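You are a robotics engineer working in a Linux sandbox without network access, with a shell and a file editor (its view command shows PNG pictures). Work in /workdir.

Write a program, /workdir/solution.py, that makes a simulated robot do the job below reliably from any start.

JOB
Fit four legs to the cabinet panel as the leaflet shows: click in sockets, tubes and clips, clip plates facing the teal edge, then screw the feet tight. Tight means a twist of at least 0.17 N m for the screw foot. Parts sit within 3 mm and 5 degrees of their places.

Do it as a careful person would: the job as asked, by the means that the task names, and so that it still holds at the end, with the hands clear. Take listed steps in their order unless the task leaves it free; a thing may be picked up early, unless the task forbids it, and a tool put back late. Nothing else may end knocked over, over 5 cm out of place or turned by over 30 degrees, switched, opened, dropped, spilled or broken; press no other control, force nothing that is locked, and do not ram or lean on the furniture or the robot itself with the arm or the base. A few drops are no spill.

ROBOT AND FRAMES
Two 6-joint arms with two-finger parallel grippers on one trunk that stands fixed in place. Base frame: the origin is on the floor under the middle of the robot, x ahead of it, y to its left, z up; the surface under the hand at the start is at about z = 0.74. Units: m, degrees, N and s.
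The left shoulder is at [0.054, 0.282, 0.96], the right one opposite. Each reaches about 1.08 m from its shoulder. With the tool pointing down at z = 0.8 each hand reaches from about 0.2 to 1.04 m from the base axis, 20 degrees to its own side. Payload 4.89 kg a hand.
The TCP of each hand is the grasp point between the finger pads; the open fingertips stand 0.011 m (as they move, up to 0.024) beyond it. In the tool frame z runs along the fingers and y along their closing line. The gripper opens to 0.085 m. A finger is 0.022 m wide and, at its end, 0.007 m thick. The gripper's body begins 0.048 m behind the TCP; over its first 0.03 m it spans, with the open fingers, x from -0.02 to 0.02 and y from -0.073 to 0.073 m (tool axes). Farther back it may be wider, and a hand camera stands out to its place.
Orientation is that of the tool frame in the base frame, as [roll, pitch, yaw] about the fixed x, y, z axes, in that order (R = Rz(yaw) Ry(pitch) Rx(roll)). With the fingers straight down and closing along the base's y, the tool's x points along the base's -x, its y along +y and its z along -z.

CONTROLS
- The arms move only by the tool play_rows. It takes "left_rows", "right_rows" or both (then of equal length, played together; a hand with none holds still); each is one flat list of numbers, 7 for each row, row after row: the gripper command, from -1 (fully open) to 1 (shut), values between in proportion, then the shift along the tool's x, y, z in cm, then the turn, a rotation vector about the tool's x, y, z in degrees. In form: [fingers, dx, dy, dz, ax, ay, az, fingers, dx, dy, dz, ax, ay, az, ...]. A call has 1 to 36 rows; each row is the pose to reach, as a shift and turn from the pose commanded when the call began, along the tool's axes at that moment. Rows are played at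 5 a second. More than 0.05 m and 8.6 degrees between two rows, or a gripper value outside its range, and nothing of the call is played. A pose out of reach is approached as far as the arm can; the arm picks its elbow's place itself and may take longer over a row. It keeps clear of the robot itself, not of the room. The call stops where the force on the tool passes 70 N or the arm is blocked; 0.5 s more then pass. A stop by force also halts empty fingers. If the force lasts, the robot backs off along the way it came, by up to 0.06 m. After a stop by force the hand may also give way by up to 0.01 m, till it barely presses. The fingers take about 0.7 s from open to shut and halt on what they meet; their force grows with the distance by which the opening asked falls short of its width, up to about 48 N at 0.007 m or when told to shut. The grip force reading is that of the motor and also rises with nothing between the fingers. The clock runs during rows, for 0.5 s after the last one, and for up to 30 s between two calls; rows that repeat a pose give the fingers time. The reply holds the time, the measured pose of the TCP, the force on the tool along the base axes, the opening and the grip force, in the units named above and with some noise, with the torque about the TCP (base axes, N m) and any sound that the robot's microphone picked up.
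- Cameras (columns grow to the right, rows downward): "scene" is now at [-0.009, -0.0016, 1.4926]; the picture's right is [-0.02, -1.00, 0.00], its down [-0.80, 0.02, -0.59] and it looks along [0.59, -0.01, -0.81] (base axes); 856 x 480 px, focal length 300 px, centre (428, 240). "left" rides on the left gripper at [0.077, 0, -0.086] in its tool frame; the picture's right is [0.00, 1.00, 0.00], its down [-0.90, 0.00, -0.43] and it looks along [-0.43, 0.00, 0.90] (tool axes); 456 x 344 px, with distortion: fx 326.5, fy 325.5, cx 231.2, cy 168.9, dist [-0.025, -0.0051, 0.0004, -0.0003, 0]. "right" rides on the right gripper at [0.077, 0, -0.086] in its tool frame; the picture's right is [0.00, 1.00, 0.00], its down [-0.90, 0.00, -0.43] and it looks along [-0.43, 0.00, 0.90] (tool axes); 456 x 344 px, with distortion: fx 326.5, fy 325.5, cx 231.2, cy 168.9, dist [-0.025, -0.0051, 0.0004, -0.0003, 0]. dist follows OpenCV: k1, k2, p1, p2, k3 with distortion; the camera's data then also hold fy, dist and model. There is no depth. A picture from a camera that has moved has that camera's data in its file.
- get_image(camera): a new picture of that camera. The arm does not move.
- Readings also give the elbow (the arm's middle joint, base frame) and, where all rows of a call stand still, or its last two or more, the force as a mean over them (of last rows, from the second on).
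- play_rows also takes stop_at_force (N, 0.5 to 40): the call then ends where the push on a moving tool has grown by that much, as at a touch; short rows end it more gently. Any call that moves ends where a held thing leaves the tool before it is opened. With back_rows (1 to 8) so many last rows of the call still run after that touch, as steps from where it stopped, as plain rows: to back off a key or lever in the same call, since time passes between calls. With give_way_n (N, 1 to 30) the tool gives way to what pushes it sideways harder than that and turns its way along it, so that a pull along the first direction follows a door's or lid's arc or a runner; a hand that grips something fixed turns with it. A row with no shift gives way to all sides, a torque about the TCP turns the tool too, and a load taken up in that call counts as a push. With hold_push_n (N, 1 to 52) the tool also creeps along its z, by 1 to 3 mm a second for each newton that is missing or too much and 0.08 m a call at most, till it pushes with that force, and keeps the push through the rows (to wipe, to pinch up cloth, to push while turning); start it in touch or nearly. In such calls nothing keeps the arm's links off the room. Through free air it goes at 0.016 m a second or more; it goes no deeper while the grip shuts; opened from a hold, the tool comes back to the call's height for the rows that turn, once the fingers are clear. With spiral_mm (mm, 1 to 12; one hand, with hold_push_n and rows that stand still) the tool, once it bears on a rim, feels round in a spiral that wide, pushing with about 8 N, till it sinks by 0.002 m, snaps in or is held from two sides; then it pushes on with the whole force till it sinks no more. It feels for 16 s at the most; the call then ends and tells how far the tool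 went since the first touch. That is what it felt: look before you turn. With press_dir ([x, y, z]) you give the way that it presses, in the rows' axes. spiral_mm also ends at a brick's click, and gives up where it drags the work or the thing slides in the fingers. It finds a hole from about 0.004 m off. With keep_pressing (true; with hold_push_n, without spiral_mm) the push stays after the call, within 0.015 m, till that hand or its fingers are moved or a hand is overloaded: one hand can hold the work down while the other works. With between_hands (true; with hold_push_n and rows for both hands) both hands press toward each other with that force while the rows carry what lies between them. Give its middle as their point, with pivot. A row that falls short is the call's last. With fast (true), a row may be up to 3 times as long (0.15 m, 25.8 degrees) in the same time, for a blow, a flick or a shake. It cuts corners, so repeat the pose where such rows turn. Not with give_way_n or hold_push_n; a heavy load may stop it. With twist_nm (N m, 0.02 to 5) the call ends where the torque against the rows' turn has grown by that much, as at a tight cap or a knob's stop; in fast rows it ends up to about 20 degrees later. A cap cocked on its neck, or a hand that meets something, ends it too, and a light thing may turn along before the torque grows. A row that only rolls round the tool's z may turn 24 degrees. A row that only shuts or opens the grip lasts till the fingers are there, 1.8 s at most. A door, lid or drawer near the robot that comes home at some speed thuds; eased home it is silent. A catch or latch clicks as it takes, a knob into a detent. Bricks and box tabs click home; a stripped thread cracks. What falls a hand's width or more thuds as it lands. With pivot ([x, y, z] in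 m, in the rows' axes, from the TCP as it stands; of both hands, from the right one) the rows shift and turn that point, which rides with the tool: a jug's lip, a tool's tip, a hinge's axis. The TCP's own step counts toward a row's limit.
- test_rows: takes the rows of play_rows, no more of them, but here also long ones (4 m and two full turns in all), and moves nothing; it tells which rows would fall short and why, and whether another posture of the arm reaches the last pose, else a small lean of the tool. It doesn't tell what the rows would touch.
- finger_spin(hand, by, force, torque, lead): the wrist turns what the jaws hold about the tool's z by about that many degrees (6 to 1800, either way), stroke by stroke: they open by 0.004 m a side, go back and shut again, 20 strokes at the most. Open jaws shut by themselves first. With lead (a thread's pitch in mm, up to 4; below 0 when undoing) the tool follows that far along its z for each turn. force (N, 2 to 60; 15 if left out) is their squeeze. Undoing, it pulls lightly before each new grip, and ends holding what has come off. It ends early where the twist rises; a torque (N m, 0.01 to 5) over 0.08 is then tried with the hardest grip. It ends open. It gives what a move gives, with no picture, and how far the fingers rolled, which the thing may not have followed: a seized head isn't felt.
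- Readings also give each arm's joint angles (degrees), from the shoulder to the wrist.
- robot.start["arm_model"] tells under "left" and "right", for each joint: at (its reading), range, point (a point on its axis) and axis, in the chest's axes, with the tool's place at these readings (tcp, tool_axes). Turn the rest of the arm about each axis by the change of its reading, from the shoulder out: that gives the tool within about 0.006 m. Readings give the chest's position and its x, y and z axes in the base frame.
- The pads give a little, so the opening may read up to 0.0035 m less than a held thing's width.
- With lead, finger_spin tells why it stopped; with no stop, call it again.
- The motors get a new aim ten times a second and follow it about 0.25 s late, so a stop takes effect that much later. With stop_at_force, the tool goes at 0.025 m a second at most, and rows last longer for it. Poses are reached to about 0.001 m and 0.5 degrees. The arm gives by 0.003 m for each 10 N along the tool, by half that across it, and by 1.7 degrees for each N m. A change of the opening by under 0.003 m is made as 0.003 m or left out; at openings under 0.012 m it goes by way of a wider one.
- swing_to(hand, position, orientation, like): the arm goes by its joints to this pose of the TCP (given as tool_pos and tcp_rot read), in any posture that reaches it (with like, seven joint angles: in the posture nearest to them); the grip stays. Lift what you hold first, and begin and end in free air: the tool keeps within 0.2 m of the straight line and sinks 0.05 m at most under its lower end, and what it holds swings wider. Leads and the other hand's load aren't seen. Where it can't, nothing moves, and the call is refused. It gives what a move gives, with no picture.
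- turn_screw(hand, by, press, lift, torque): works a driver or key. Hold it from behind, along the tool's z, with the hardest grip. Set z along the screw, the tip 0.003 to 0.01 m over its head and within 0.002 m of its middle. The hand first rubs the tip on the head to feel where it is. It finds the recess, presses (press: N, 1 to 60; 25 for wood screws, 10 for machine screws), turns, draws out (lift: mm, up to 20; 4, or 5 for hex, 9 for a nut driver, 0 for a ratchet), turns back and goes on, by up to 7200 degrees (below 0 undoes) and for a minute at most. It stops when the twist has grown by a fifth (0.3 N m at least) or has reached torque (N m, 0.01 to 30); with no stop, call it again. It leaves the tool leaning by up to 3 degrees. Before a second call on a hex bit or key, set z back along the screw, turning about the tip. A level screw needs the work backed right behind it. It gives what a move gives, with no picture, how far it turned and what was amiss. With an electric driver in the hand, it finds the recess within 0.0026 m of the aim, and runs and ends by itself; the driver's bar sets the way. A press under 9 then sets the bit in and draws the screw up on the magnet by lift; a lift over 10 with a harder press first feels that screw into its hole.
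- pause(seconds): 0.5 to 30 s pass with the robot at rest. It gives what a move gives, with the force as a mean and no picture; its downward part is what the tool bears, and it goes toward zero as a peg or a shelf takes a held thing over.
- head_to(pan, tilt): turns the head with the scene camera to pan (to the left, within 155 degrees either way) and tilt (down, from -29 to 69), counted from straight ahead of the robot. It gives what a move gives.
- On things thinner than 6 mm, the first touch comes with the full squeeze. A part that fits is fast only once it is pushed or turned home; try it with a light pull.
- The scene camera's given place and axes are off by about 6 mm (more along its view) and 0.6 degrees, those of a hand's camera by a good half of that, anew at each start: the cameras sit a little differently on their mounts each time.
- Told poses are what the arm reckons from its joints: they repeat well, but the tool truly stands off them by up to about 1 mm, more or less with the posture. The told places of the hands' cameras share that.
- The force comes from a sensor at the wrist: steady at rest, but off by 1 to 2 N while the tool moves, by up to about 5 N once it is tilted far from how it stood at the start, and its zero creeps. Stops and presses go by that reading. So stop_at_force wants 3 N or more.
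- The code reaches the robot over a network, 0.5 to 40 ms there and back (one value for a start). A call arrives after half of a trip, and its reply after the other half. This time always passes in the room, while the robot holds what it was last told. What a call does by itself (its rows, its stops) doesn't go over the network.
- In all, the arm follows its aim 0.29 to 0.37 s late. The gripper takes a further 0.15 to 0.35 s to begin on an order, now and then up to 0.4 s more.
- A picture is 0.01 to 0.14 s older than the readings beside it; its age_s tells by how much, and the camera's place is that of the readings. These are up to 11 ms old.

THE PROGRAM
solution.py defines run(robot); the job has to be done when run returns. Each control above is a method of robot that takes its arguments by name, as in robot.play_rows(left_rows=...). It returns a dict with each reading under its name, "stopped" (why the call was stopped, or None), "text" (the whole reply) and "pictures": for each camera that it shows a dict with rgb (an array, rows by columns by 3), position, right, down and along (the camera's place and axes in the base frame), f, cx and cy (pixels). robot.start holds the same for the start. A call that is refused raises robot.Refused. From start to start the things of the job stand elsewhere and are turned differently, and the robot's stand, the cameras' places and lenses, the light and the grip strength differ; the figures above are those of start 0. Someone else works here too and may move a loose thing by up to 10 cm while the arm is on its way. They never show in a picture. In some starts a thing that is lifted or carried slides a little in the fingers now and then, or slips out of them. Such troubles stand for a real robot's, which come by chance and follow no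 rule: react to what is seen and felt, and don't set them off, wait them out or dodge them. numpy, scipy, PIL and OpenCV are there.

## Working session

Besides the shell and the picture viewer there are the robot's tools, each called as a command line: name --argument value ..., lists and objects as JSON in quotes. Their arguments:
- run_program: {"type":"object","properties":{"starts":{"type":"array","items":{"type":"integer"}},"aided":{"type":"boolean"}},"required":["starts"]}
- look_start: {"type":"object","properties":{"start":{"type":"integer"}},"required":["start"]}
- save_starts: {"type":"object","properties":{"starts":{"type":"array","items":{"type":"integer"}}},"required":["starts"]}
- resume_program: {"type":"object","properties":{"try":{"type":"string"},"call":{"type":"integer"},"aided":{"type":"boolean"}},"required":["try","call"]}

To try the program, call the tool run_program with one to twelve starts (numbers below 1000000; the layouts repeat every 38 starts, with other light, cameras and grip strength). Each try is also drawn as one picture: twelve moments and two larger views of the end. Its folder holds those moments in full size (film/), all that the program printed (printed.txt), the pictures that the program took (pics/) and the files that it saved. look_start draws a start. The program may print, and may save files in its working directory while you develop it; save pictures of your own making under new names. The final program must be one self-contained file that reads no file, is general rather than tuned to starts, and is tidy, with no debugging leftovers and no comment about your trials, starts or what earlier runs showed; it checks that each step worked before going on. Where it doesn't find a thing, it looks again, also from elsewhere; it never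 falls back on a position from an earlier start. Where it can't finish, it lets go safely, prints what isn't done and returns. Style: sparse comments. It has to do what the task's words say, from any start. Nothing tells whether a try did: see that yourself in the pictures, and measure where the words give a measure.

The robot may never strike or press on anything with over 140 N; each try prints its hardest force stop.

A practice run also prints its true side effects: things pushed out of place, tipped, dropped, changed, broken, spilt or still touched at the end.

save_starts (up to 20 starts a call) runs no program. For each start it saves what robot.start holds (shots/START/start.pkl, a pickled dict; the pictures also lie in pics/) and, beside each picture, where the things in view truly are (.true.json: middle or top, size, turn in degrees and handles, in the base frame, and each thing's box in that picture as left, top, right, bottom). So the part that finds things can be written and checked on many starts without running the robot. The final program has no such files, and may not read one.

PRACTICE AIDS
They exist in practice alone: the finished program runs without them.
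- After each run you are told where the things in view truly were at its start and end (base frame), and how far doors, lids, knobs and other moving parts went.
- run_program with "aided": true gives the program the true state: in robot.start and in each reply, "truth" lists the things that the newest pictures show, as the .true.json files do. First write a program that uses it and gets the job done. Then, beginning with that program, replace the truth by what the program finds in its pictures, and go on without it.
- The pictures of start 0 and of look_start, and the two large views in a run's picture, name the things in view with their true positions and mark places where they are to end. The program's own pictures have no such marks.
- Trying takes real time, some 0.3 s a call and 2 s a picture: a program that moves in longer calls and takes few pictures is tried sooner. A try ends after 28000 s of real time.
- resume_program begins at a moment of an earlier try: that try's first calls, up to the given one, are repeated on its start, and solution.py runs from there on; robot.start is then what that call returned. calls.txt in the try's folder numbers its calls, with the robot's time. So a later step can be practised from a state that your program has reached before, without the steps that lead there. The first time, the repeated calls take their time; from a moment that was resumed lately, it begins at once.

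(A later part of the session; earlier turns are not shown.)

```bash
cd /workdir && cat src/d_parts.py src/dev.py
```

```text
from c_vision import *  # DEV

PAR = {SOCKET: 0.6, TUBE: 0.51, CLIP: 0.68, FOOT: 0.6}


def silhouette(shape, pixels, size):
    mask = np.zeros(size[::-1], np.uint8)
    for lump in np.split(pixels, shape.cuts):
        fill_hull(mask, lump, 1)
    return mask


def attitudes(shape):
    if shape is CLIP:
        return [yawed(a) @ turn([0, tilt, 0]) @ yawed(spin) for a in range(0, 360, 15)
                for tilt, spin in ((0, 0), (90, 0), (90, 70), (90, 180))]
    tilts = {SOCKET: (28, 57, 85, 110, 150), TUBE: (55, 76, 90, 104), FOOT: (30, 58, 90, 122, 155)}[shape]
    return [np.eye(3), turn([0, 180, 0])] + [yawed(a) @ turn([0, tilt, 0]) for tilt in tilts
                                             for a in np.arange(0, 360, 10 if shape is TUBE else 360 / 24 if 40 < tilt < 140 else 24)]


def edge_maps(view):
    """For each of eight directions, how near each pixel is to an edge that faces that way."""
    if view.ridges is None:
        gray = np.log(cv2.GaussianBlur(view.gray, (0, 0), 0.8) + 30)
        gx, gy = (cv2.Sobel(gray, cv2.CV_32F, *order) / 4 for order in ((1, 0), (0, 1)))
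        size, angle = np.hypot(gx, gy) + 1e-6, np.arctan2(gy, gx)
        at = np.stack(np.meshgrid(*map(np.arange, view.size)), -1)
        step = np.stack([gx, gy], -1) / size[..., None]
        crest = (size >= sample(size, at + step)) & (size >= sample(size, at - step))
        strength = np.clip((size - 0.015) / 0.06, 0, 1) * crest * view.clear
        view.ridges = [strength * np.cos(angle - k * np.pi / 8) ** 8 for k in range(8)]
    return view.ridges


def propose(shape, views, spot, span, height, keep=4):
    """Poses near a spot, resting on the ground, at which the shape's edges and tone match the views best."""
    cell, near = 0.0015, np.arange(-span, span + 1e-6, 0.002)
    levels = np.arange(TABLE + 0.008, TABLE + 0.075, 0.002)
    places = grid(spot[0] + near, spot[1] + near, levels)
    wide = np.arange(-25, len(near) + 25) * 0.002 - span
    relief = height(spot + grid(wide, wide, [0])).reshape(len(wide), -1)
    reliefs = np.stack([ndimage.minimum_filter(relief, 7), ndimage.maximum_filter(relief, 7)])
    reliefs = sliding_window_view(reliefs, (len(near),) * 2, (1, 2))
    inner, slack = int(1.3 * shape.size / cell), int((span + 0.02) / cell)
    patches = []
    for view in views:
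        middle, scale = view.project(spot), view.focal[0] * cell / ((spot - view.position) @ view.axes[:, 2])
        if scale > 0 and view.shows(middle):
            cut = lambda image: cv2.warpAffine(
                image.astype(np.float32), np.c_[np.eye(2) * scale, middle - (inner + slack) * scale],
                (2 * (inner + slack) + 1,) * 2, flags=cv2.INTER_LINEAR | cv2.WARP_INVERSE_MAP)
            spread = np.ones((2 * int(scale / 2 + 0.5) + 1,) * 2, np.uint8)
            maps = [cv2.GaussianBlur(cut(cv2.dilate(image.astype(np.float32), spread)), (0, 0), 1.0) for image in edge_maps(view)]
            maps = np.array(maps + [0.1 * cut(view.tone(shape.tone) * view.clear)])
            at = np.clip((view.project(places) - middle) / scale + slack + 0.5, 0, 2 * slack).astype(int)
            patches.append((view, scale, sliding_window_view(maps, (2 * slack + 1,) * 2, (1, 2)), at[:, 1] * (2 * slack + 1) + at[:, 0]))
    found = []
    for R in attitudes(shape) if patches else ():
        hull = shape.hull @ R.T
        i, j = np.round(hull[:, :2].T / 0.002).astype(int) + 25
        rests = reliefs[:, i, j] - hull[:, 2, None, None]
        racked = shape.cuts[0] if shape.tone == "dark" and R[2, 2] > 0.99 else 0
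        low = np.maximum(rests[0, racked:].max(0), TABLE - hull[:, 2].min())
        allowed = np.flatnonzero((levels > low[..., None] - 0.004) & (levels < rests[1].max(0)[..., None] + 0.004))
        p, total = np.array([*spot[:2], np.median(low)]), 0.0
        for view, scale, windows, at in patches:
            points, side, _ = shape.edges((view.position - p) @ R, 2)
            points = p + points @ R.T
            pixels = view.project(np.vstack([[p], points, points + 0.001 * side @ R.T]))
            edge, out = np.split(pixels[1:] - pixels[0], 2)
            facing = np.round(np.arctan2(*(out - edge).T[::-1]) * 8 / np.pi).astype(int) % 8
            x, y = np.clip(np.stack([edge, 0.7 * edge]) / scale + inner + 0.5, 0, 2 * inner).astype(int).transpose(2, 0, 1)
            match = windows[facing, y[0], x[0]].sum(0) / (len(edge) + 10) + windows[8, y[1, ::3], x[1, ::3]].mean(0)
            total = total + match.ravel()[at[allowed]]
        if len(allowed):
            found.append(Part(shape, places[allowed[total.argmax()]], R, total.max() / len(patches)))
    found.sort(key=lambda part: -part.score)
    chosen = []
    for part in found:
        wanted = len(chosen) < keep or abs(part.axis[2]) > 0.99 and shape is not CLIP
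        if wanted and all(twist_between(part, other) > 22 for other in chosen):
            chosen.append(part)
    return chosen


def twist_between(a, b):
    tilt = angle_between(a.axis, b.axis)
    return max(min(tilt, 180 - tilt), angle_between(a.R[:, 0], b.R[:, 0])) if a.shape is CLIP else tilt


def edge_profiles(part, view, offsets):
    """The part's visible edge points, their normals in the picture, and the edge strength along these."""
    points, side, kind = part.shape.edges((view.position - part.p) @ part.R)
    points, side = part.placed(points), side @ part.R.T
    at = view.project(points)
    seen = view.shows(at, 3) & (points[:, 2] > part.floor)
    points, at, kind = points[seen], at[seen], kind[seen]
    normal = unit(view.project(points + 0.0005 * side[seen]) - at)
    if not len(points):
        return points, normal, np.zeros((0, len(offsets))), kind
    line = at[:, None] + offsets[:, None] * normal[:, None]
    along = normal[:, None, ::-1] * [1, -1]

    def beside(image, s):
        return sum(sample(image, line + s * normal[:, None] + t * along) for t in (-1, 1)) / 2

    ahead, behind = beside(view.gray, 1), beside(view.gray, -1)
    level = (ahead + behind) / 2
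    scale = level.mean(1, keepdims=True) + 30
    rise = (ahead - behind) / scale
    tint = (beside(view.blue, 1) - beside(view.blue, -1)) * np.clip(level / 80, 0, 1) ** 2
    if part.shape.tone == "dark":
        border = np.maximum(rise, -0.3 * rise)
    elif part.shape.tone == "blue":
        border = 0.6 * np.abs(rise) + np.clip(-2 * tint, 0, 0.3)
    elif part.shape.tone == "yellow":
        border = 0.4 * np.abs(rise) + np.maximum(0.5 * tint, 0)
    else:
        rise, border = np.copysign(np.hypot(rise, 0.5 * tint), rise), np.hypot(rise, 0.5 * tint)
    strength = np.where(kind[:, None] == OUTLINE, border, np.abs(rise))
    if part.shape.top in (SOCKET, TUBE):
        strength[kind == MARK] = np.maximum(rise, -0.3 * rise)[kind == MARK]
    elif part.shape.top is FOOT and MARK in kind:
        a, b = ((beside(view.gray, s) - beside(view.gray, 0)) / scale for s in (2, -2))
        thin = 2.5 * np.maximum(np.minimum(a, b), 0) + 1.5 * np.maximum(-np.maximum(a, b), 0)
        strength[kind == MARK] = thin[kind == MARK]
    return points, normal, strength, kind


def refine(part, views, reaches=(0.004, 0.003, 0.002, 0.0012), hold=None):
    """Moves the part's edges onto the pictures' edges; hold(part) gives further equations on the step."""
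    for reach in reaches:
        rows, misses, weights = [], [], []
        for view in views:
            depth = np.linalg.norm(part.p - view.position) / view.focal[0]
            width = max(1.5, reach / depth)
            offsets = np.arange(-int(3 * width), int(3 * width) + 1) * 0.5
            points, normal, strength, kind = edge_profiles(part, view, offsets)
            if len(points) < 5:
                continue
            peak = (strength[:, 1:-1] >= strength[:, :-2]) & (strength[:, 1:-1] > strength[:, 2:])
            k = (np.sqrt(np.abs(strength[:, 1:-1])) * peak * np.exp(-0.5 * (offsets[1:-1] / width) ** 2)).argmax(1) + 1
            a, b, c = (strength[np.arange(len(k)), k + j] for j in (-1, 0, 1))
            shift = offsets[k] + 0.5 * np.clip(0.5 * (a - c) / np.minimum(a - 2 * b + c, -1e-6), -0.5, 0.5)
            at = view.project(points)
            slope = np.stack([((view.project(points + 1e-4 * e) - at) * normal).sum(1) / 1e-4 for e in np.eye(3)], 1)
            rows.append(np.c_[slope, np.cross(points - part.p, slope)] * depth)
            misses.append(shift * depth)
            trust = np.clip(b / 0.12, 0, 1) ** 2 * peak.any(1) * np.where(kind == MARK, 2.5, 1)
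            weights.append(trust / (0.0003 + 0.5 * depth) ** 2 / 8)
        if not rows:
            break
        J, miss, weight = np.vstack(rows), np.concatenate(misses), np.concatenate(weights)
        A, target = hold(part) if hold else (np.zeros((0, 6)), np.zeros(0))
        stiff, step = np.diag([1 / 0.01 ** 2] * 3 + [1 / 0.3 ** 2] * 3) + A.T @ A, np.zeros(6)
        for scale in (1.0, 0.5, 0.35, 0.3):
            w = weight / (1 + ((miss - J @ step) / (scale * reach)) ** 2) ** 2
            step = np.linalg.solve((J.T * w) @ J + stiff, (J.T * w) @ miss + A.T @ target)
        part = Part(part.shape, part.p + step[:3], turn(np.degrees(step[3:])) @ part.R, floor=part.floor)
    return part


def upright(part):
    """Holds a part upright at its height."""
    rows = np.eye(6)[2:5] / [[0.0001], [0.001], [0.001]]
    return rows, np.r_[0, np.cross(part.axis, UP)[:2] / 0.001]


def level(part):
    """Holds a part's axis vertical, either way up."""
    return np.eye(6)[3:5] / 0.002, np.cross(part.axis, UP * np.sign(part.axis[2]))[:2] / 0.002


def edge_shares(part, views):
    """How much of the outline, of the inner edges and of the mark the pictures bear out."""
    found, kinds = [], []
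    for view in views:
        _, _, strength, kind = edge_profiles(part, view, np.arange(-6, 7) * 0.5)
        near, wide = strength[:, 4:9].max(1, initial=0), strength.max(1, initial=0)
        found.append(np.clip(near / np.where(kind == OUTLINE, 0.1, 0.07), 0, 1) * (near / np.maximum(wide, 1e-6)) ** 2)
        kinds.append(kind)
    found, kind = np.concatenate(found), np.concatenate(kinds)
    shares = [(found[kind == k].sum() + 4) / ((kind == k).sum() + 8) for k in (OUTLINE, INNER, MARK)]
    return np.array(shares) * ((kind == OUTLINE).sum() >= 15)


def likeness(part, views):
    part.score = edge_shares(part, views) @ [0.45, 0.3, 0.25]
    return part


def surface(part, views):
    """How well the part's tone fills its outline, and how many edges inside it are left over."""
    tones, left = [], []
    for view in views:
        points = edge_profiles(part, view, np.zeros(1))[0]
        hull = np.maximum(part.placed(part.shape.hull), [-np.inf, -np.inf, part.floor])
        mask = silhouette(part.shape, view.project(hull), view.size) & view.clear
        if len(points) and mask.any():
            tones.append(view.tone(part.shape.tone)[mask > 0])
            rest, reach = mask.copy(), int(0.002 * view.focal[0] / np.linalg.norm(part.p - view.position)) + 1
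            for x, y in np.round(view.project(points)).astype(int):
                cv2.circle(rest, (x, y), reach, 0, -1)
            left.append(sum(ridge[rest > 0].sum() for ridge in edge_maps(view)) / np.sqrt(mask.sum()) / 10)
    return (np.concatenate(tones).mean(), np.mean(left)) if tones else (-1, 1)


def rate(part, views, ground=None):
    """Scores a part: above 0 where the pictures bear it out, and less where it floats or is sunk in the ground."""
    part.score = np.r_[edge_shares(part, views), surface(part, views)] @ [0.34, 0.28, 0.24, 0.14, -0.08] - PAR[part.shape]
    if ground:
        gaps = ground(part.placed(part.shape.hull))
        racked = part.shape.tone == "dark" and part.axis[2] > 0.95
        gap = min(abs(gaps.min()), abs(gaps[part.shape.cuts[0]:].min()) if racked else 1)
        part.score += 0.03 * (abs(part.axis[2]) > 0.9995) - np.clip(12 * (gap - 0.002), 0, 0.1)
    return part


def track(part, views, span=0.016):
    """An upright part, shifted sideways to where its edges match best."""
    shifts = grid(*[np.arange(-span, span + 1e-6, 0.001)] * 2, [0])
    total = -3 * np.linalg.norm(shifts, axis=1)
    for view in views:
        points, normal, _, _ = edge_profiles(part, view, np.zeros(1))
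        maps = np.array([cv2.GaussianBlur(ridge, (0, 0), 1.0) for ridge in edge_maps(view)])
        facing = np.round(np.arctan2(normal[:, 1], normal[:, 0]) * 8 / np.pi).astype(int) % 8
        at = np.clip(view.project(points + shifts[:, None]) + 0.5, 0, view.size - 1).astype(int)
        total += 2.5 * maps[facing, at[..., 1], at[..., 0]].sum(1) / (len(points) + 10) / len(views)
    moved = Part(part.shape, part.p + shifts[total.argmax()], part.R, floor=part.floor)
    return likeness(refine(moved, views, (0.002, 0.0012, 0.001), upright), views)


def settle(guess, views, ground):
    """The best fit from a guess; one that is nearly vertical is also tried as exactly so."""
    parts = [refine(guess, views, hold=level)] if abs(guess.axis[2]) > 0.99 else []
    parts.append(refine(parts[0], views, (0.002, 0.0012)) if parts else refine(guess, views))
    return max((rate(part, views, ground) for part in parts), key=lambda part: part.score)


def identify(tone, views, spot, world):
    """The likely parts at a spot, the best first."""
    guesses = [part for shape in SHAPES if shape.tone == tone
               for part in propose(shape, views, spot, 0.024 if shape is CLIP else 0.018, world.height)]
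    return sorted((settle(guess, views, world.ground) for guess in guesses), key=lambda part: -part.score)


def spots_of(tone, levels, views, xs, ys, known):
    """Places at these heights where the views agree on a tone outside the known parts, the strongest first."""
    maps = []
    for view in views:
        image = np.maximum(view.tone(tone), 0) * view.clear
        for part in known:
            if view.shows(view.project(part.p), -60):
                image *= 1 - silhouette(part.shape, view.project(part.placed(1.1 * part.shape.hull)), view.size)
        maps.append(cv2.GaussianBlur(image, (0, 0), 0.007 * view.focal[0] / (view.position[2] - TABLE)))
    points = grid(xs, ys, TABLE + np.array(levels)).reshape(len(xs), -1, 3)
    value, count = mean_tone(views, tone, points, maps)
    value = (value * count / (count + 0.3) * (count > 1)).reshape(len(xs), len(ys), -1)
    value = cv2.GaussianBlur(value.max(2), (0, 0), 1.2)
    peaks = np.argwhere((value == ndimage.maximum_filter(value, 7)) & (value > 0.17))
    return [np.array([xs[i], ys[j], TABLE + 0.03]) for i, j in sorted(peaks, key=lambda ij: -value[tuple(ij)])]
import time,pickle,os,cv2,numpy as np
cv2.setNumThreads(1)
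np.set_printoptions(precision=3,suppress=True,linewidth=200)
T0=time.time(); CELL=[None]; N=[0]; VERBOSE=True
F=[None]
def log(*a):
    if F[0] is None: F[0]=open('log.txt','w')
    c=CELL[0]
    print('[%d %.0f]'%(N[0],c.state['clock'] if c else 0),*[np.round(x,3) if isinstance(x,(float,np.floating)) else x for x in a],file=F[0],flush=True)
def wrap(robot):
    for n in ('play_rows','get_image','test_rows','head_to','pause'):
        def f(_f=getattr(robot,n),_n=n,**k):
            r=_f(**k); N[0]+=1
            if r.get('truth') is not None and _n=='get_image': TRUTH[0]=r['truth']
            if _n=='test_rows' and 'short' in r['text']: log('   test_rows:',r['text'][:150])
            return r
        setattr(robot,n,f)
    TRUTH[0]=robot.start.get('truth')
TRUTH=[None]; tried=[]
def call(cell,name,k):
    CELL[0]=cell; r=cell.state
    h=[l for l in r['text'].splitlines() if l.startswith('heard')]
    if 'blocked' in (r['stopped'] or ''): log('   joints',r['left_joint angles'],r['left_elbow'],r['right_joint angles'],r['right_elbow'])
    if r['stopped'] or h: log('   call',(r['stopped'] or '')[:110],h)
def pack(v): return dict(picture=v.picture,position=v.position,axes=v.axes,neutral=v.neutral,clear=np.packbits(v.clear),tool=v.tool)
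def unpack(d,View):
    v=View(d['picture'],d['neutral']); v.position,v.axes,v.tool=d['position'],d['axes'],d['tool']
    v.clear=np.unpackbits(d['clear'])[:v.gray.size].reshape(v.gray.shape); return v
def packparts(ps): return [(p.shape.name,p.p,p.R,p.score) for p in ps]
def save(kind,cell,views,**k):
    w=cell.world
    pickle.dump(dict(views=[pack(v) for v in views],panel=w.panel,boards=w.boards,leaflet=w.leaflet,loose=packparts(w.loose),legs=[[s.name for s in l] for l in w.legs],truth=TRUTH[0],truth0=cell.robot.start.get('truth'),**k),open('%s_%04d.pkl'%(kind,N[0]),'wb'))
def stock(cell,views,middle,span):
    save('stock',cell,views,middle=middle,span=span); stock.t=time.time()
def show(p):
    s='%s %s tilt %.0f score %.2f'%(p.shape.name,np.round(p.p*1e3),np.degrees(np.arccos(np.clip(p.axis[2],-1,1))),p.score)
    if TRUTH[0]:
        t=min(TRUTH[0],key=lambda t:np.linalg.norm(t['centre']-p.p))
        c=p.p+(p.R[:,0]*0.0055 if p.shape.name=='clip' else 0)
        if np.linalg.norm(c-t['centre'])<0.03: s+=' | %s err %s tilt %d'%(t['name'].split()[-1],np.round((c-t['centre'])*1e3,1),t['tilt'])
    return s
def stocked(cell,views,middle,span):
    log('stock',middle,'%.1fs'%(time.time()-stock.t))
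    for p in cell.world.loose:
        if np.abs(p.p-middle)[:2].max()<span: log('    ',show(p))
def draw(v,parts,sc=2):
    im=cv2.resize(v.picture['rgb'][:,:,::-1].copy(),None,fx=sc,fy=sc,interpolation=cv2.INTER_CUBIC)
    for part in parts:
        pts,_,o=part.shape.edges((v.position-part.p)@part.R)
        P=part.placed(pts)
        for (x,y),oo,z in zip(v.project(P),o,P[:,2]):
            if z>part.floor: cv2.circle(im,(int(sc*(x+.5)),int(sc*(y+.5))),0,(0,255,0) if oo==1 else (0,0,255),-1)
    return im
def shot(name,views,parts):
    cv2.imwrite('%s_%04d.jpg'%(name,N[0]),np.hstack([draw(v,parts) for v in views]))

def measured(cell,arm,views,old):
    import a_base as A
    best=arm.held
    d=(arm.load.p-old.p)*1e3; a=A.turn_of(arm.load.R@old.R.T)
    t=min(TRUTH[0],key=lambda t:np.linalg.norm(t['centre']-best.p)) if TRUTH[0] else None
    o=old.carried(*arm.pose); oc=o.p+(o.R[:,0]*0.0055 if o.shape.name=='clip' else 0)
    log('   held',arm.name,len(views),show(best),'SLID' if np.linalg.norm(d)>2.2 or np.linalg.norm(a)>2 else '','shift',d.round(1),'turn',a.round(1),*(('true shift',(arm.pose[1].T@(t['centre']-oc)*1e3).round(1)) if t else ()))
    views=[views[0].full]+views[1:]
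    save('held',cell,views,old=packparts([old]),best=packparts([best]),pose=arm.pose,gap=arm.gap)
    shot('held',views,[best])
def sighted(cell,views,leg,part):
    if part.score<0.68: log('      sight',leg,part.shape.name,part.score,(part.p-cell.world.hole(leg))[:2]*1e3); shot('sight%d'%leg,views,[part])

RESUME=[None]
def checkpoint(job,steps):
    import b_shapes as B
    class P(pickle.Pickler):
        def persistent_id(self,o):
            if o is job.robot: return 'robot'
            if isinstance(o,B.Shape): return o.name
    P(open('step_%04d.pkl'%N[0],'wb')).dump((job,steps,N[0]))
def restore(robot):
    import b_shapes as B
    class U(pickle.Unpickler):
        def persistent_load(self,k): return robot if k=='robot' else {s.name:s for s in B.SHAPES}[k]
    job,steps,N[0]=U(open(RESUME[0],'rb')).load(); CELL[0]=job
    return job,steps
```

```bash
cd /workdir && cat tmp/t21.py; cat src/a_base.py; grep -n "BOARD" src/*.py | head; cat tmp/stub.sh tmp/sm.sh tmp/t15.py tmp/t14.py; ls runs | tail -30
```

```text
from t14 import *
for d in sorted(glob.glob('runs/02[248]_start*')):
    fs=sorted(glob.glob(d+'/stock_*.pkl'))
    first=sorted(glob.glob(d+'/step_*.pkl'))[0]
    dev.RESUME[0]=first; dev.F[0]=open('/dev/null','w')
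    job,_=dev.restore(object()); w=job.world
    T=[pickle.load(open(f,'rb'))['truth'] for f in fs[:14]]
    s=''
    for t in w.loose:
        if t.shape is TUBE and abs(t.axis[2])<0.3 and t.p[2]>0.764:
            c=t.p-0.0055*t.axis; dd=unit(np.cross(t.axis,UP))
            free=min([k for k in range(0,60) for sg in (1,-1) if w.height((c+sg*k*0.001*dd)[None])[0]<TABLE+0.001] or [99])
            tr=[min((x['centre'] for x in tt if 'tube' in x['name']),key=lambda p:np.linalg.norm(p-t.p),default=[9,9,9]) for tt in T]
            tr=[np.array(p) for p in tr if np.linalg.norm(p-t.p)<0.04]
            s+=' roll-off %d moved %.0f;'%(free,max(np.linalg.norm(p-tr[0]) for p in tr)*1e3)
    print(d[5:],s)
import contextlib
import copy
import functools
import itertools

import cv2
import numpy as np
from numpy.lib.stride_tricks import sliding_window_view
from scipy import ndimage
from scipy.optimize import least_squares
from scipy.spatial.transform import Rotation

UP = np.array([0.0, 0.0, 1.0])
DOWN = np.diag([-1.0, 1.0, -1.0])
OPEN = 0.085
TABLE = 0.74
BEHIND, AHEAD, ASIDE = -0.16, 1.0, 1.0
PANEL_TOP = TABLE + 0.018
HOLES = np.array([[-0.105, -0.0725, 0], [0.105, -0.0725, 0], [0.105, 0.0725, 0], [-0.105, 0.0725, 0]])


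class Trouble(Exception):
    """A step didn't work."""
    def __init__(self, text): import dev; dev.log('RAISE', text); super().__init__(text)  # DEV


def unit(v):
    v = np.asarray(v, float)
    return v / np.maximum(np.linalg.norm(v, axis=-1, keepdims=True), 1e-12)


def turn(vector):
    return Rotation.from_rotvec(vector, degrees=True).as_matrix()


def turn_of(matrix):
    return Rotation.from_matrix(matrix).as_rotvec(degrees=True)


def yawed(angle):
    return turn([0, 0, angle])


def heading(angle):
    return np.array([np.cos(np.radians(angle)), np.sin(np.radians(angle)), 0.0])


def wrap(angle):
    return (angle + 180.0) % 360.0 - 180.0


def angle_between(a, b):
    return float(np.degrees(np.arccos(np.clip(unit(a) @ unit(b), -1, 1))))


def across(axis):
    u = unit(np.cross(axis, UP if abs(axis[2]) < 0.9 else [0.0, 1.0, 0.0]))
    return u, np.cross(axis, u)


def tip_reach(opening):
    """How far the fingertips stand beyond the TCP."""
    return min(0.024, np.sqrt(0.05715 ** 2 - (opening / 2 - 0.005) ** 2) - 0.032)


class Kinematics:
    """Closed-form model of one arm in its elbow-up posture; angles in degrees."""

    def __init__(self, model, chest):
        point, axis = np.array(model["point"]) + chest, np.array(model["axis"])
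        self.base, self.sign = point[0], np.sign(axis[0, 2])
        flat = point - np.outer((point - self.base) @ axis[1], axis[1])
        self.upper = np.linalg.norm(flat[3] - flat[1])
        self.fore = np.linalg.norm(flat[4] - flat[3])
        self.offset = (point[5] - self.base) @ axis[1]
        self.wrist = abs((point[6] - point[5]) @ axis[5])
        self.tool = abs((np.array(model["tcp"]) + chest - point[5]) @ axis[6])
        self.limits = np.delete(np.array(model["range"]), 2, axis=0)
        self.limits[4] = 12.0, 168.0

    def inverse(self, p, R):
        """Joint angles for poses, and the least margin to a joint's limit or to the elbow going too far back."""
        p, R = np.reshape(p, (-1, 3)), np.reshape(R, (-1, 3, 3))
        z = R[:, :, 2]
        w = p - self.tool * z - self.base
        far = np.maximum(np.hypot(w[:, 0], w[:, 1]), abs(self.offset) + 1e-6)
        pan = np.arctan2(w[:, 1], w[:, 0]) - np.arcsin(self.offset / far)
        out = np.stack([np.cos(pan), np.sin(pan), 0 * pan], 1)
        side = np.cross(UP, out)
        a = unit(np.cross(z, side))
        r, h = ((w - self.wrist * a) * out).sum(1), (w - self.wrist * a)[:, 2]
        cos = (r * r + h * h - self.upper ** 2 - self.fore ** 2) / (2 * self.upper * self.fore)
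        elbow = np.arccos(np.clip(cos, -1, 1))
        lift = np.arctan2(r, h) - np.arctan2(self.fore * np.sin(elbow), self.upper + self.fore * np.cos(elbow))
        pitch = np.arctan2(-a[:, 2], (a * out).sum(1))
        swing = np.arccos(np.clip(self.sign * (z * side).sum(1), -1, 1))
        roll = np.arctan2((np.cross(-a, R[:, :, 0]) * z).sum(1), (-a * R[:, :, 0]).sum(1))
        q = np.degrees(np.stack([self.sign * pan, lift, elbow, lift + elbow - pitch, swing, self.sign * roll], 1))
        rear = self.base[0] + self.upper * np.sin(lift) * out[:, 0] + np.minimum(1.4 * self.offset * side[:, 0], 0)
        return q, np.c_[q - self.limits[:, 0], self.limits[:, 1] - q, 200 * (rear - BEHIND)].min(1)

    def forward(self, q):
        """Tool poses and the joints' places (shoulder, elbow, wrists) for joint angles."""
        pan, lift, elbow, bend, swing, roll = np.radians(np.reshape(q, (-1, 6))).T[:, :, None]
        out = np.hstack([np.cos(pan), self.sign * np.sin(pan), 0 * pan])
        side = np.cross(UP, out)
        ray = lambda t: np.sin(t) * out + np.cos(t) * UP
        knee = self.base + self.upper * ray(lift)
        first = knee + self.fore * ray(lift + elbow)
        second = first + self.offset * side
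        a = ray(lift + elbow - bend + np.pi / 2)
        third = second + self.wrist * a
        z = self.sign * np.cos(swing) * side + np.sin(swing) * np.cross(side, a)
        x = -np.cos(roll) * a - self.sign * np.sin(roll) * np.cross(z, a)
        return third + self.tool * z, np.stack([x, np.cross(z, x), z], 2), np.stack([knee, first, second, third], 1)
src/c_vision.py:212:BOARD = [((-0.145, -0.13, 0), (0.145, 0.13, 0.012)), ((-0.095, -0.1, 0), (-0.045, 0.1, 0.026)),
src/c_vision.py:218:    for (low, high), sign in zip(BOARD, (-1, 1, 1)):
src/e_world.py:47:        for (p, yaw), boxes in [(self.panel, [PANEL])] + [(board, BOARD) for board in self.boards]:
#!/bin/bash
cp /workdir/tmp/stub.py /workdir/solution.py
[ -n "$1" ] && echo "import dev; dev.RESUME[0]='/workdir/$1'" >> /workdir/solution.py; true
#!/bin/bash
# compact per-step summary of runs
for d in "$@"; do echo "== $d $(tail -1 $d/log.txt | cut -d']' -f1)]"; grep -h "STEP\|touch \|nudge\|SPIRAL\| push \| rim \| press \|RAISE\|handover\|proud\|SLID\|search\|shown clip\|BLOCKED\|NO PICK" $d/log.txt | sed 's/^\[[0-9 ]*\] *//' | awk '/STEP/{printf "|%s%s:",substr($2,1,1),$3;next} /touch/{next} /nudge/{printf " n";next} /handover/{printf " H";next} /SLID/{printf " sl";next} /search/{printf " S";next} /proud/{gsub(/[\[\]]/," ");printf " %.1f",$4;next} /shown clip/{printf " y%.1f",$NF;next} /push/{if($NF=="True")printf " *";next} /press/{printf " P%s%s",$2,($NF=="True"?"*":"");next} /rim/{next} /RAISE/{printf " <%s>",substr($0,11,34);next} {printf " %s",substr($0,1,8)}'; echo; done
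from t14 import *
rng=np.random.default_rng(0)
for f in sorted(glob.glob(sys.argv[1])):
    D,w,V=load(f)
    n,p,R,_=D['old'][0]
    if n!=sys.argv[2]: continue
    old=Part(SH[n],p,R); V=[V[0].halved()]+V[1:]; P=D['pose']
    t=min(D['truth'],key=lambda t:np.linalg.norm(t['centre']-D['best'][0][1]))
    hd=lambda R:wrap(np.degrees(np.arctan2(R[1,0],R[0,0]))+90)
    t0=time.time(); b=gauge(old,D['gap'],P,V).carried(*P); dt=time.time()-t0
    if n=='clip':
        print(f[5:],'true',t['yaw'],t['tilt'],'new %.1f tilt %.1f sc %.2f'%(hd(b.R),angle_between(b.axis,UP),b.score),[round(hd(gauge(Part(CLIP,p,R@yawed(a)),D['gap'],P,V).carried(*P).R),1) for a in (-7,-3,5)],'%.1fs'%dt)
    else: print(f[5:],len(V),'tilt true',t['tilt'],'old %.0f new %.1f'%(angle_between(D['best'][0][2][:,2],UP),angle_between(b.axis,UP)),'sc %.2f/%.2f'%(D['best'][0][3],b.score),'err',((b.p-t['centre'])*1e3).round(1),'%.1fs'%dt)
import sys,glob,pickle,time; sys.path.insert(0,'/workdir/src')
from i_job import *
SH={s.name:s for s in SHAPES}
def load(f):
    D=pickle.load(open(f,'rb')); w=World(); w.panel,w.boards,w.leaflet=D['panel'],D['boards'],D['leaflet']
    w.loose=[Part(SH[n],p,R,s) for n,p,R,s in D['loose']]; w.legs=[[SH[n] for n in l] for l in D['legs']]
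    return D,w,[dev.unpack(v,View) for v in D['views']]
def spun(part,views):
    turns=np.arange(-14,14.1,0.5); fill=[]
    for a in turns:
        hull=part.p+CLIP.hull@(part.R@yawed(a)).T
        fill.append(sum((v.tone('yellow')*v.clear)[silhouette(CLIP,v.project(hull),v.size)>0].sum() for v in views))
    fill=ndimage.gaussian_filter1d(np.array(fill),2,mode='nearest')
    return turns[fill.argmax()],fill
if __name__=='__main__':
  ims=[]
  for f in sorted(glob.glob(sys.argv[1])):
    D,w,V=load(f)
    n,p,R,_=D['best'][0]
    if n!='clip': continue
    part=Part(CLIP,p,R); t=min(D['truth'],key=lambda t:np.linalg.norm(t['centre']-p))
    t0=time.time(); a,fill=spun(part,V); R2=R@yawed(a)
    hd=lambda R:wrap(np.degrees(np.arctan2(R[1,0],R[0,0]))+90)
    print(f[5:],'true',t['yaw'],t['tilt'],'old %.1f new %.1f'%(hd(R),hd(R2)),'plate x',(D['pose'][1].T@R[:,0]).round(1),(fill[::8]-fill.max()).round(),'%.1fs'%(time.time()-t0))
    ims.append(np.vstack([V[0].picture['rgb'][150:,120:340,::-1],np.repeat(((V[0].tone('yellow')*V[0].clear+1)*127).astype(np.uint8)[150:,120:340,None],3,2)]))
  cv2.imwrite('tmp/m.png',np.hstack(ims[:8]))
020_start6
021_start0
021_start6
022_start0
022_start13
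022_start20
022_start6
023_start0
024_start1
024_start2
024_start3
024_start4
024_start5
024_start7
024_start8
024_start9
025_start5
026_start5
027_start7
028_start10
028_start11
028_start12
028_start14
028_start15
028_start16
028_start5
028_start7
029_start10
030_start10
031_start10
```

```bash
cd /workdir && (cd tmp && python t21.py 2>&1 | tail -3); PYTHONPATH=$PYTHONPATH python tmp/t21.py 2>&1 | tail -22; sed -n 205,240p src/c_vision.py; ls shots | tr '\n' ' '
```

```text
022_start0  roll-off 29 moved 11; roll-off 99 moved 3; roll-off 99 moved 4;
022_start13  roll-off 99 moved 3; roll-off 23 moved 4;
022_start20  roll-off 99 moved 3;
022_start6  roll-off 50 moved 27; roll-off 99 moved 4;
024_start1  roll-off 1 moved 5; roll-off 99 moved 0;
024_start2  roll-off 99 moved 0; roll-off 7 moved 31;
024_start3  roll-off 99 moved 4; roll-off 99 moved 3; roll-off 5 moved 4;
024_start4  roll-off 99 moved 3; roll-off 8 moved 21; roll-off 99 moved 4;
024_start5  roll-off 99 moved 4; roll-off 12 moved 0; roll-off 99 moved 3;
024_start7  roll-off 99 moved 0; roll-off 18 moved 0;
024_start8  roll-off 38 moved 14; roll-off 7 moved 5;
024_start9  roll-off 99 moved 4; roll-off 1 moved 21; roll-off 99 moved 4; roll-off 8 moved 4;
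028_start10  roll-off 99 moved 5; roll-off 1 moved 10; roll-off 7 moved 3;
028_start11  roll-off 99 moved 0; roll-off 99 moved 0;
028_start12  roll-off 99 moved 0; roll-off 99 moved 0;
028_start14  roll-off 99 moved 3; roll-off 99 moved 4;
028_start15  roll-off 0 moved 21; roll-off 13 moved 3;
028_start16  roll-off 99 moved 3; roll-off 99 moved 3;
028_start5  roll-off 99 moved 4; roll-off 12 moved 0; roll-off 99 moved 3;
028_start7  roll-off 99 moved 4; roll-off 20 moved 3;


def outline_points(low, high, z, count):
    xs, ys = np.linspace(low[0], high[0], count), np.linspace(low[1], high[1], count)
    return np.vstack([grid(xs, ys[[0, -1]], [z]), grid(xs[[0, -1]], ys[1:-1], [z])])


BOARD = [((-0.145, -0.13, 0), (0.145, 0.13, 0.012)), ((-0.095, -0.1, 0), (-0.045, 0.1, 0.026)),
         ((0.075, -0.1, 0), (0.125, 0.1, 0.036))]


def find_board(views, xs, ys, yaws):
    points, woody = [], []
    for (low, high), sign in zip(BOARD, (-1, 1, 1)):
        for inset in (0.004, 0.012, -0.004, -0.012):
            points.append(outline_points(np.add(low, inset), np.subtract(high, inset), high[2], 5))
            woody += [sign * np.sign(inset)] * len(points[-1])
    return match_furniture(views, np.vstack(points), np.array(woody), xs, ys, yaws)


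def find_leaflet(views, xs, ys):
    face = lambda sides, zs: grid([0], sides, zs) @ np.array([[1, 0, 0], [0, 1, 0], [0.364, 0, 1]]) - [0.096, 0, 0]
    paper = np.vstack([face(np.linspace(-0.2, 0.2, 15), [0.008, 0.025]), face([-0.2, 0.2], np.arange(0.04, 0.13, 0.02))])
    wood = np.vstack([grid([-0.104, -0.12], np.linspace(-0.2, 0.2, 15), [0]), face([-0.225, 0.225], np.arange(0, 0.13, 0.02))])
    woody = np.r_[-np.ones(len(paper)), np.ones(len(wood))]
    return match_furniture(views, np.vstack([paper, wood]), woody, xs, ys, np.arange(-24, 25, 4))


def match_panel(views, p, yaw):
    """The panel's pose by its outline, up to some way from where it stood."""
    inside = grid(np.linspace(-0.14, 0.14, 9), np.linspace(-0.108, 0.108, 7), [0.018])
    outside = outline_points((-0.163, -0.137), (0.163, 0.13), 0.009, 14)
    near = np.arange(-0.13, 0.131, 0.013)
    p, yaw, score = match_furniture(views, np.vstack([inside, outside]), np.r_[-np.ones(len(inside)), np.ones(len(outside))],
                                    p[0] + near, p[1] + near, yaw + np.arange(-40, 41, 5))
    return np.array([*p[:2], PANEL_TOP]), yaw, score
0 1 10 11 12 13 14 15 16 17 18 19 2 20 21 22 23 24 25 26 27 28 29 3 30 31 32 33 34 35 36 37 4 5 6 7 8 9 
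```

look_start --start 5

```text
clock: 0.0
left_tool_pos: [0.5843, 0.276, 1.0733]
left_tcp_rot: [-179.9, 0.0, -179.9]
left_ft_force: [0.0, 0.0, 0.0]
left_wrist_torque: [0.0, 0.0, 0.0]
left_opening: 0.085
left_gripper_force: 0.1
left_joint angles: [1.0, 5.5, 0.0, 94.4, 99.9, 89.9, 1.1]
left_elbow: [0.1009, 0.4119, 1.383]
right_tool_pos: [0.5391, -0.1533, 1.0653]
right_tcp_rot: [180.0, 0.0, 180.0]
right_ft_force: [0.0, 0.0, 0.0]
right_wrist_torque: [0.0, 0.0, 0.0]
right_opening: 0.085
right_gripper_force: 0.1
right_joint angles: [15.0, 6.3, 0.0, 94.7, 101.0, 90.0, 15.0]
right_elbow: [0.1041, -0.401, 1.3819]
chest position: [0.0, -0.0002, 0.9599]
chest axes: [[1.0, 0.0, 0.0], [0.0, 1.0, 0.0], [0.0, 0.0, 1.0]]
head pan, tilt: [10.2, 54.7]
pictures: runs/032_start5/pics/000_scene.png, runs/032_start5/pics/000_right.png, runs/032_start5/pics/000_left.png
```

View /workdir/runs/032_start5/pics/000_left.png

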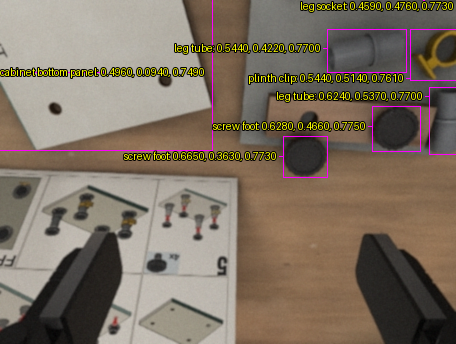

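```bash
cd /workdir && grep -n -m60 "" runs/028_start5/log.txt | cut -c1-170 | sed -n 1,60p
```

```text
1:[14 18] fix left [-3.731 -2.091  4.452 -0.121  0.117 -0.306] 4 (array([0.495, 0.097, 0.758]), np.float64(14.20433662363927))
2:[26 26] stock [0.546 0.422 0.74 ] 55.0s
3:[26 26]      clip [540. 518. 760.] tilt 0 score 0.12 | clip err [-0.1 -0.4 -0.5] tilt 0
4:[26 26]      socket [458. 475. 773.] tilt 1 score 0.22 | socket err [-0.7 -0.8 -0.2] tilt 0
5:[26 26]      foot [628. 466. 775.] tilt 0 score 0.20 | foot err [-0.  -0.3 -0. ] tilt 0
6:[26 26]      foot [666. 363. 773.] tilt 1 score 0.16 | foot err [ 0.9 -0.3 -0.4] tilt 0
7:[26 26]      tube [543. 421. 770.] tilt 90 score 0.19 | tube err [-0.5 -0.8 -0. ] tilt 90
8:[26 26]      tube [624. 537. 770.] tilt 91 score 0.13 | tube err [-0.1  0.1  0.2] tilt 90
9:[40 62] fix right [-1.592  1.181 -0.194 -0.029 -0.017 -0.813] 4 (array([0.495, 0.097, 0.758]), np.float64(15.051257112289623))
10:[52 71] stock [ 0.543 -0.217  0.74 ] 76.8s
11:[52 71]      clip [ 548. -291.  761.] tilt 0 score 0.10 | clip err [ 1.3 -0.2 -0.2] tilt 0
12:[52 71]      socket [ 432. -392.  764.] tilt 111 score 0.05 | socket err [ 3.2 -1.7 -1.7] tilt 110
13:[52 71]      foot [ 580. -367.  757.] tilt 61 score 0.10 | foot err [1.  0.9 0.3] tilt 59
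14:[52 71]      socket [ 395. -175.  772.] tilt 1 score 0.16 | socket err [-0.8 -1.4  0.6] tilt 0
15:[52 71]      foot [ 742. -237.  761.] tilt 180 score 0.13 | foot err [-0.1  3.3 -0.4] tilt 180
16:[52 71]      tube [ 513. -188.  771.] tilt 94 score 0.16 | tube err [-0.8  0.2  0.6] tilt 90
17:[52 71]      tube [ 638. -420.  757.] tilt 83 score 0.17 | tube err [ 3.5  0.7 -1.8] tilt 84
18:[52 71] STEP socket 0
19:[60 105] stock [0.458 0.475 0.773] 14.5s
20:[60 105]      clip [541. 518. 759.] tilt 0 score 0.14 | clip err [ 0.6  0.2 -1.8] tilt 0
21:[60 105]      socket [459. 475. 772.] tilt 0 score 0.20 | socket err [-0.5 -0.5 -1.1] tilt 0
22:[60 105]      tube [543. 422. 770.] tilt 85 score 0.07 | tube err [-1.1  0.3 -0.3] tilt 90
23:[60 105]      socket [357. 507. 758.] tilt 29 score 0.07 | socket err [ 0.2  0.4 -0.7] tilt 28
24:[62 112] pick left socket [459. 475. 772.] tilt 0 score 0.20 | socket err [-0.5 -0.5 -1.1] tilt 0 cost 0.08 lean 0.0 w 0.054 tilt 0.002
25:[63 112]    fresh socket [459. 476. 772.] tilt 0 score 0.19 | socket err [-0.5 -0.4 -1. ] tilt 0 there 0.103
26:[66 119]    gap 0.04 [-0.2  0.   0.3]
27:[70 126]    call  ['heard: thud']
28:[71 126]    held left 1 socket [453.  -0. 809.] tilt 1 score 0.76 | socket err [ 0.7 -0.4 -0.3] tilt 0  shift [-0.4 -0.  -0.1] turn [-0.1  0.3 -0. ] true shift [ 0.3  
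29:[71 126] aim left 0 [-1.666  1.441]
30:[74 131]    call stopped in row 6 (left hand): the force on the tool changed by as much as was asked; the commanded pose now li []
31:[74 131]    touch [ 0.586 -0.109 -4.232] [ 1.3 -0.6 -1.8] True
32:[75 134]    push 24 [0.48  0.108 3.271] [-1.2  4.4 22. ] False
33:[76 137]    call  ['heard: snap']
34:[76 137]    push 38 [ 1.023  0.223 -1.128] [-5.1  8.1 38.2] True
35:[81 144] legs [0, 1, 2, 3] [0.243 0.244 0.178 0.168] [-0.02   0.443  0.   ] -0.797
36:[81 144]    shown socket 0 0.77 bare 0 [0.437 1.008] yaw -11.613
37:[81 144] STEP socket 1
38:[89 154] stock [ 0.395 -0.175  0.772] 8.0s
39:[89 154]      tube [ 513. -188.  771.] tilt 94 score 0.16 | tube err [-0.8  0.2  0.6] tilt 90
40:[89 154]      socket [ 396. -174.  771.] tilt 1 score 0.16 | socket err [ 0.5 -0.3  0.1] tilt 0
41:[91 164] pick right socket [ 396. -174.  771.] tilt 1 score 0.16 | socket err [ 0.5 -0.3  0.1] tilt 0 cost 0.167 lean 0.0 w 0.054 tilt 0.686
42:[92 164]    fresh socket [ 397. -174.  771.] tilt 0 score 0.16 | socket err [ 0.6 -0.3  0.3] tilt 0 there 0.107
43:[95 170]    gap 0.041 [0.  0.  0.6]
44:[100 176]    held right 1 socket [634.  20. 807.] tilt 1 score 0.79 | socket err [ 0.5 -0.1  0.4] tilt 0  shift [-0.2  0.  -0. ] turn [-0.   0.3  0. ] true shift [ 0.1
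45:[100 176] aim right 1 [-0.218 -1.094]
46:[103 180]    call stopped in row 5 (right hand): the force on the tool changed by as much as was asked; the commanded pose now l []
47:[103 180]    touch [ 0.562  0.078 -2.536] [ 0.6  0.8 -0.3] True
48:[104 183]    nudge [ 0.262  0.278 -6.036] [-1.3 -1.6 14.3]
49:[105 186]    push 24 [0.678 0.189 4.57 ] [-3.  -2.8 23.5] False
50:[106 189]    call  ['heard: snap']
51:[106 189]    push 38 [ 0.419 -0.297 -3.632] [-7.  -6.1 39.3] True
52:[111 194] legs [0, 1, 2, 3] [0.072 0.077 0.047 0.037] [ 0.234 -0.601  0.   ] 0.802
53:[111 194]    shown socket 1 0.806 bare 0 [-1.176  0.744] yaw 7.637
54:[111 194] STEP socket 2
55:[119 205] stock [0.357 0.507 0.758] 3.1s
56:[119 205]      socket [358. 508. 759.] tilt 29 score 0.04 | socket err [0.6 0.5 0.3] tilt 28
57:[122 212] stock [0.357 0.507 0.758] 5.3s
58:[122 212]      socket [357. 508. 760.] tilt 29 score 0.05 | socket err [0.5 0.6 0.6] tilt 28
59:[125 220] stock [0.357 0.507 0.758] 7.1s
60:[125 220]      socket [357. 508. 760.] tilt 29 score 0.08 | socket err [0.5 0.5 0.6] tilt 28
```

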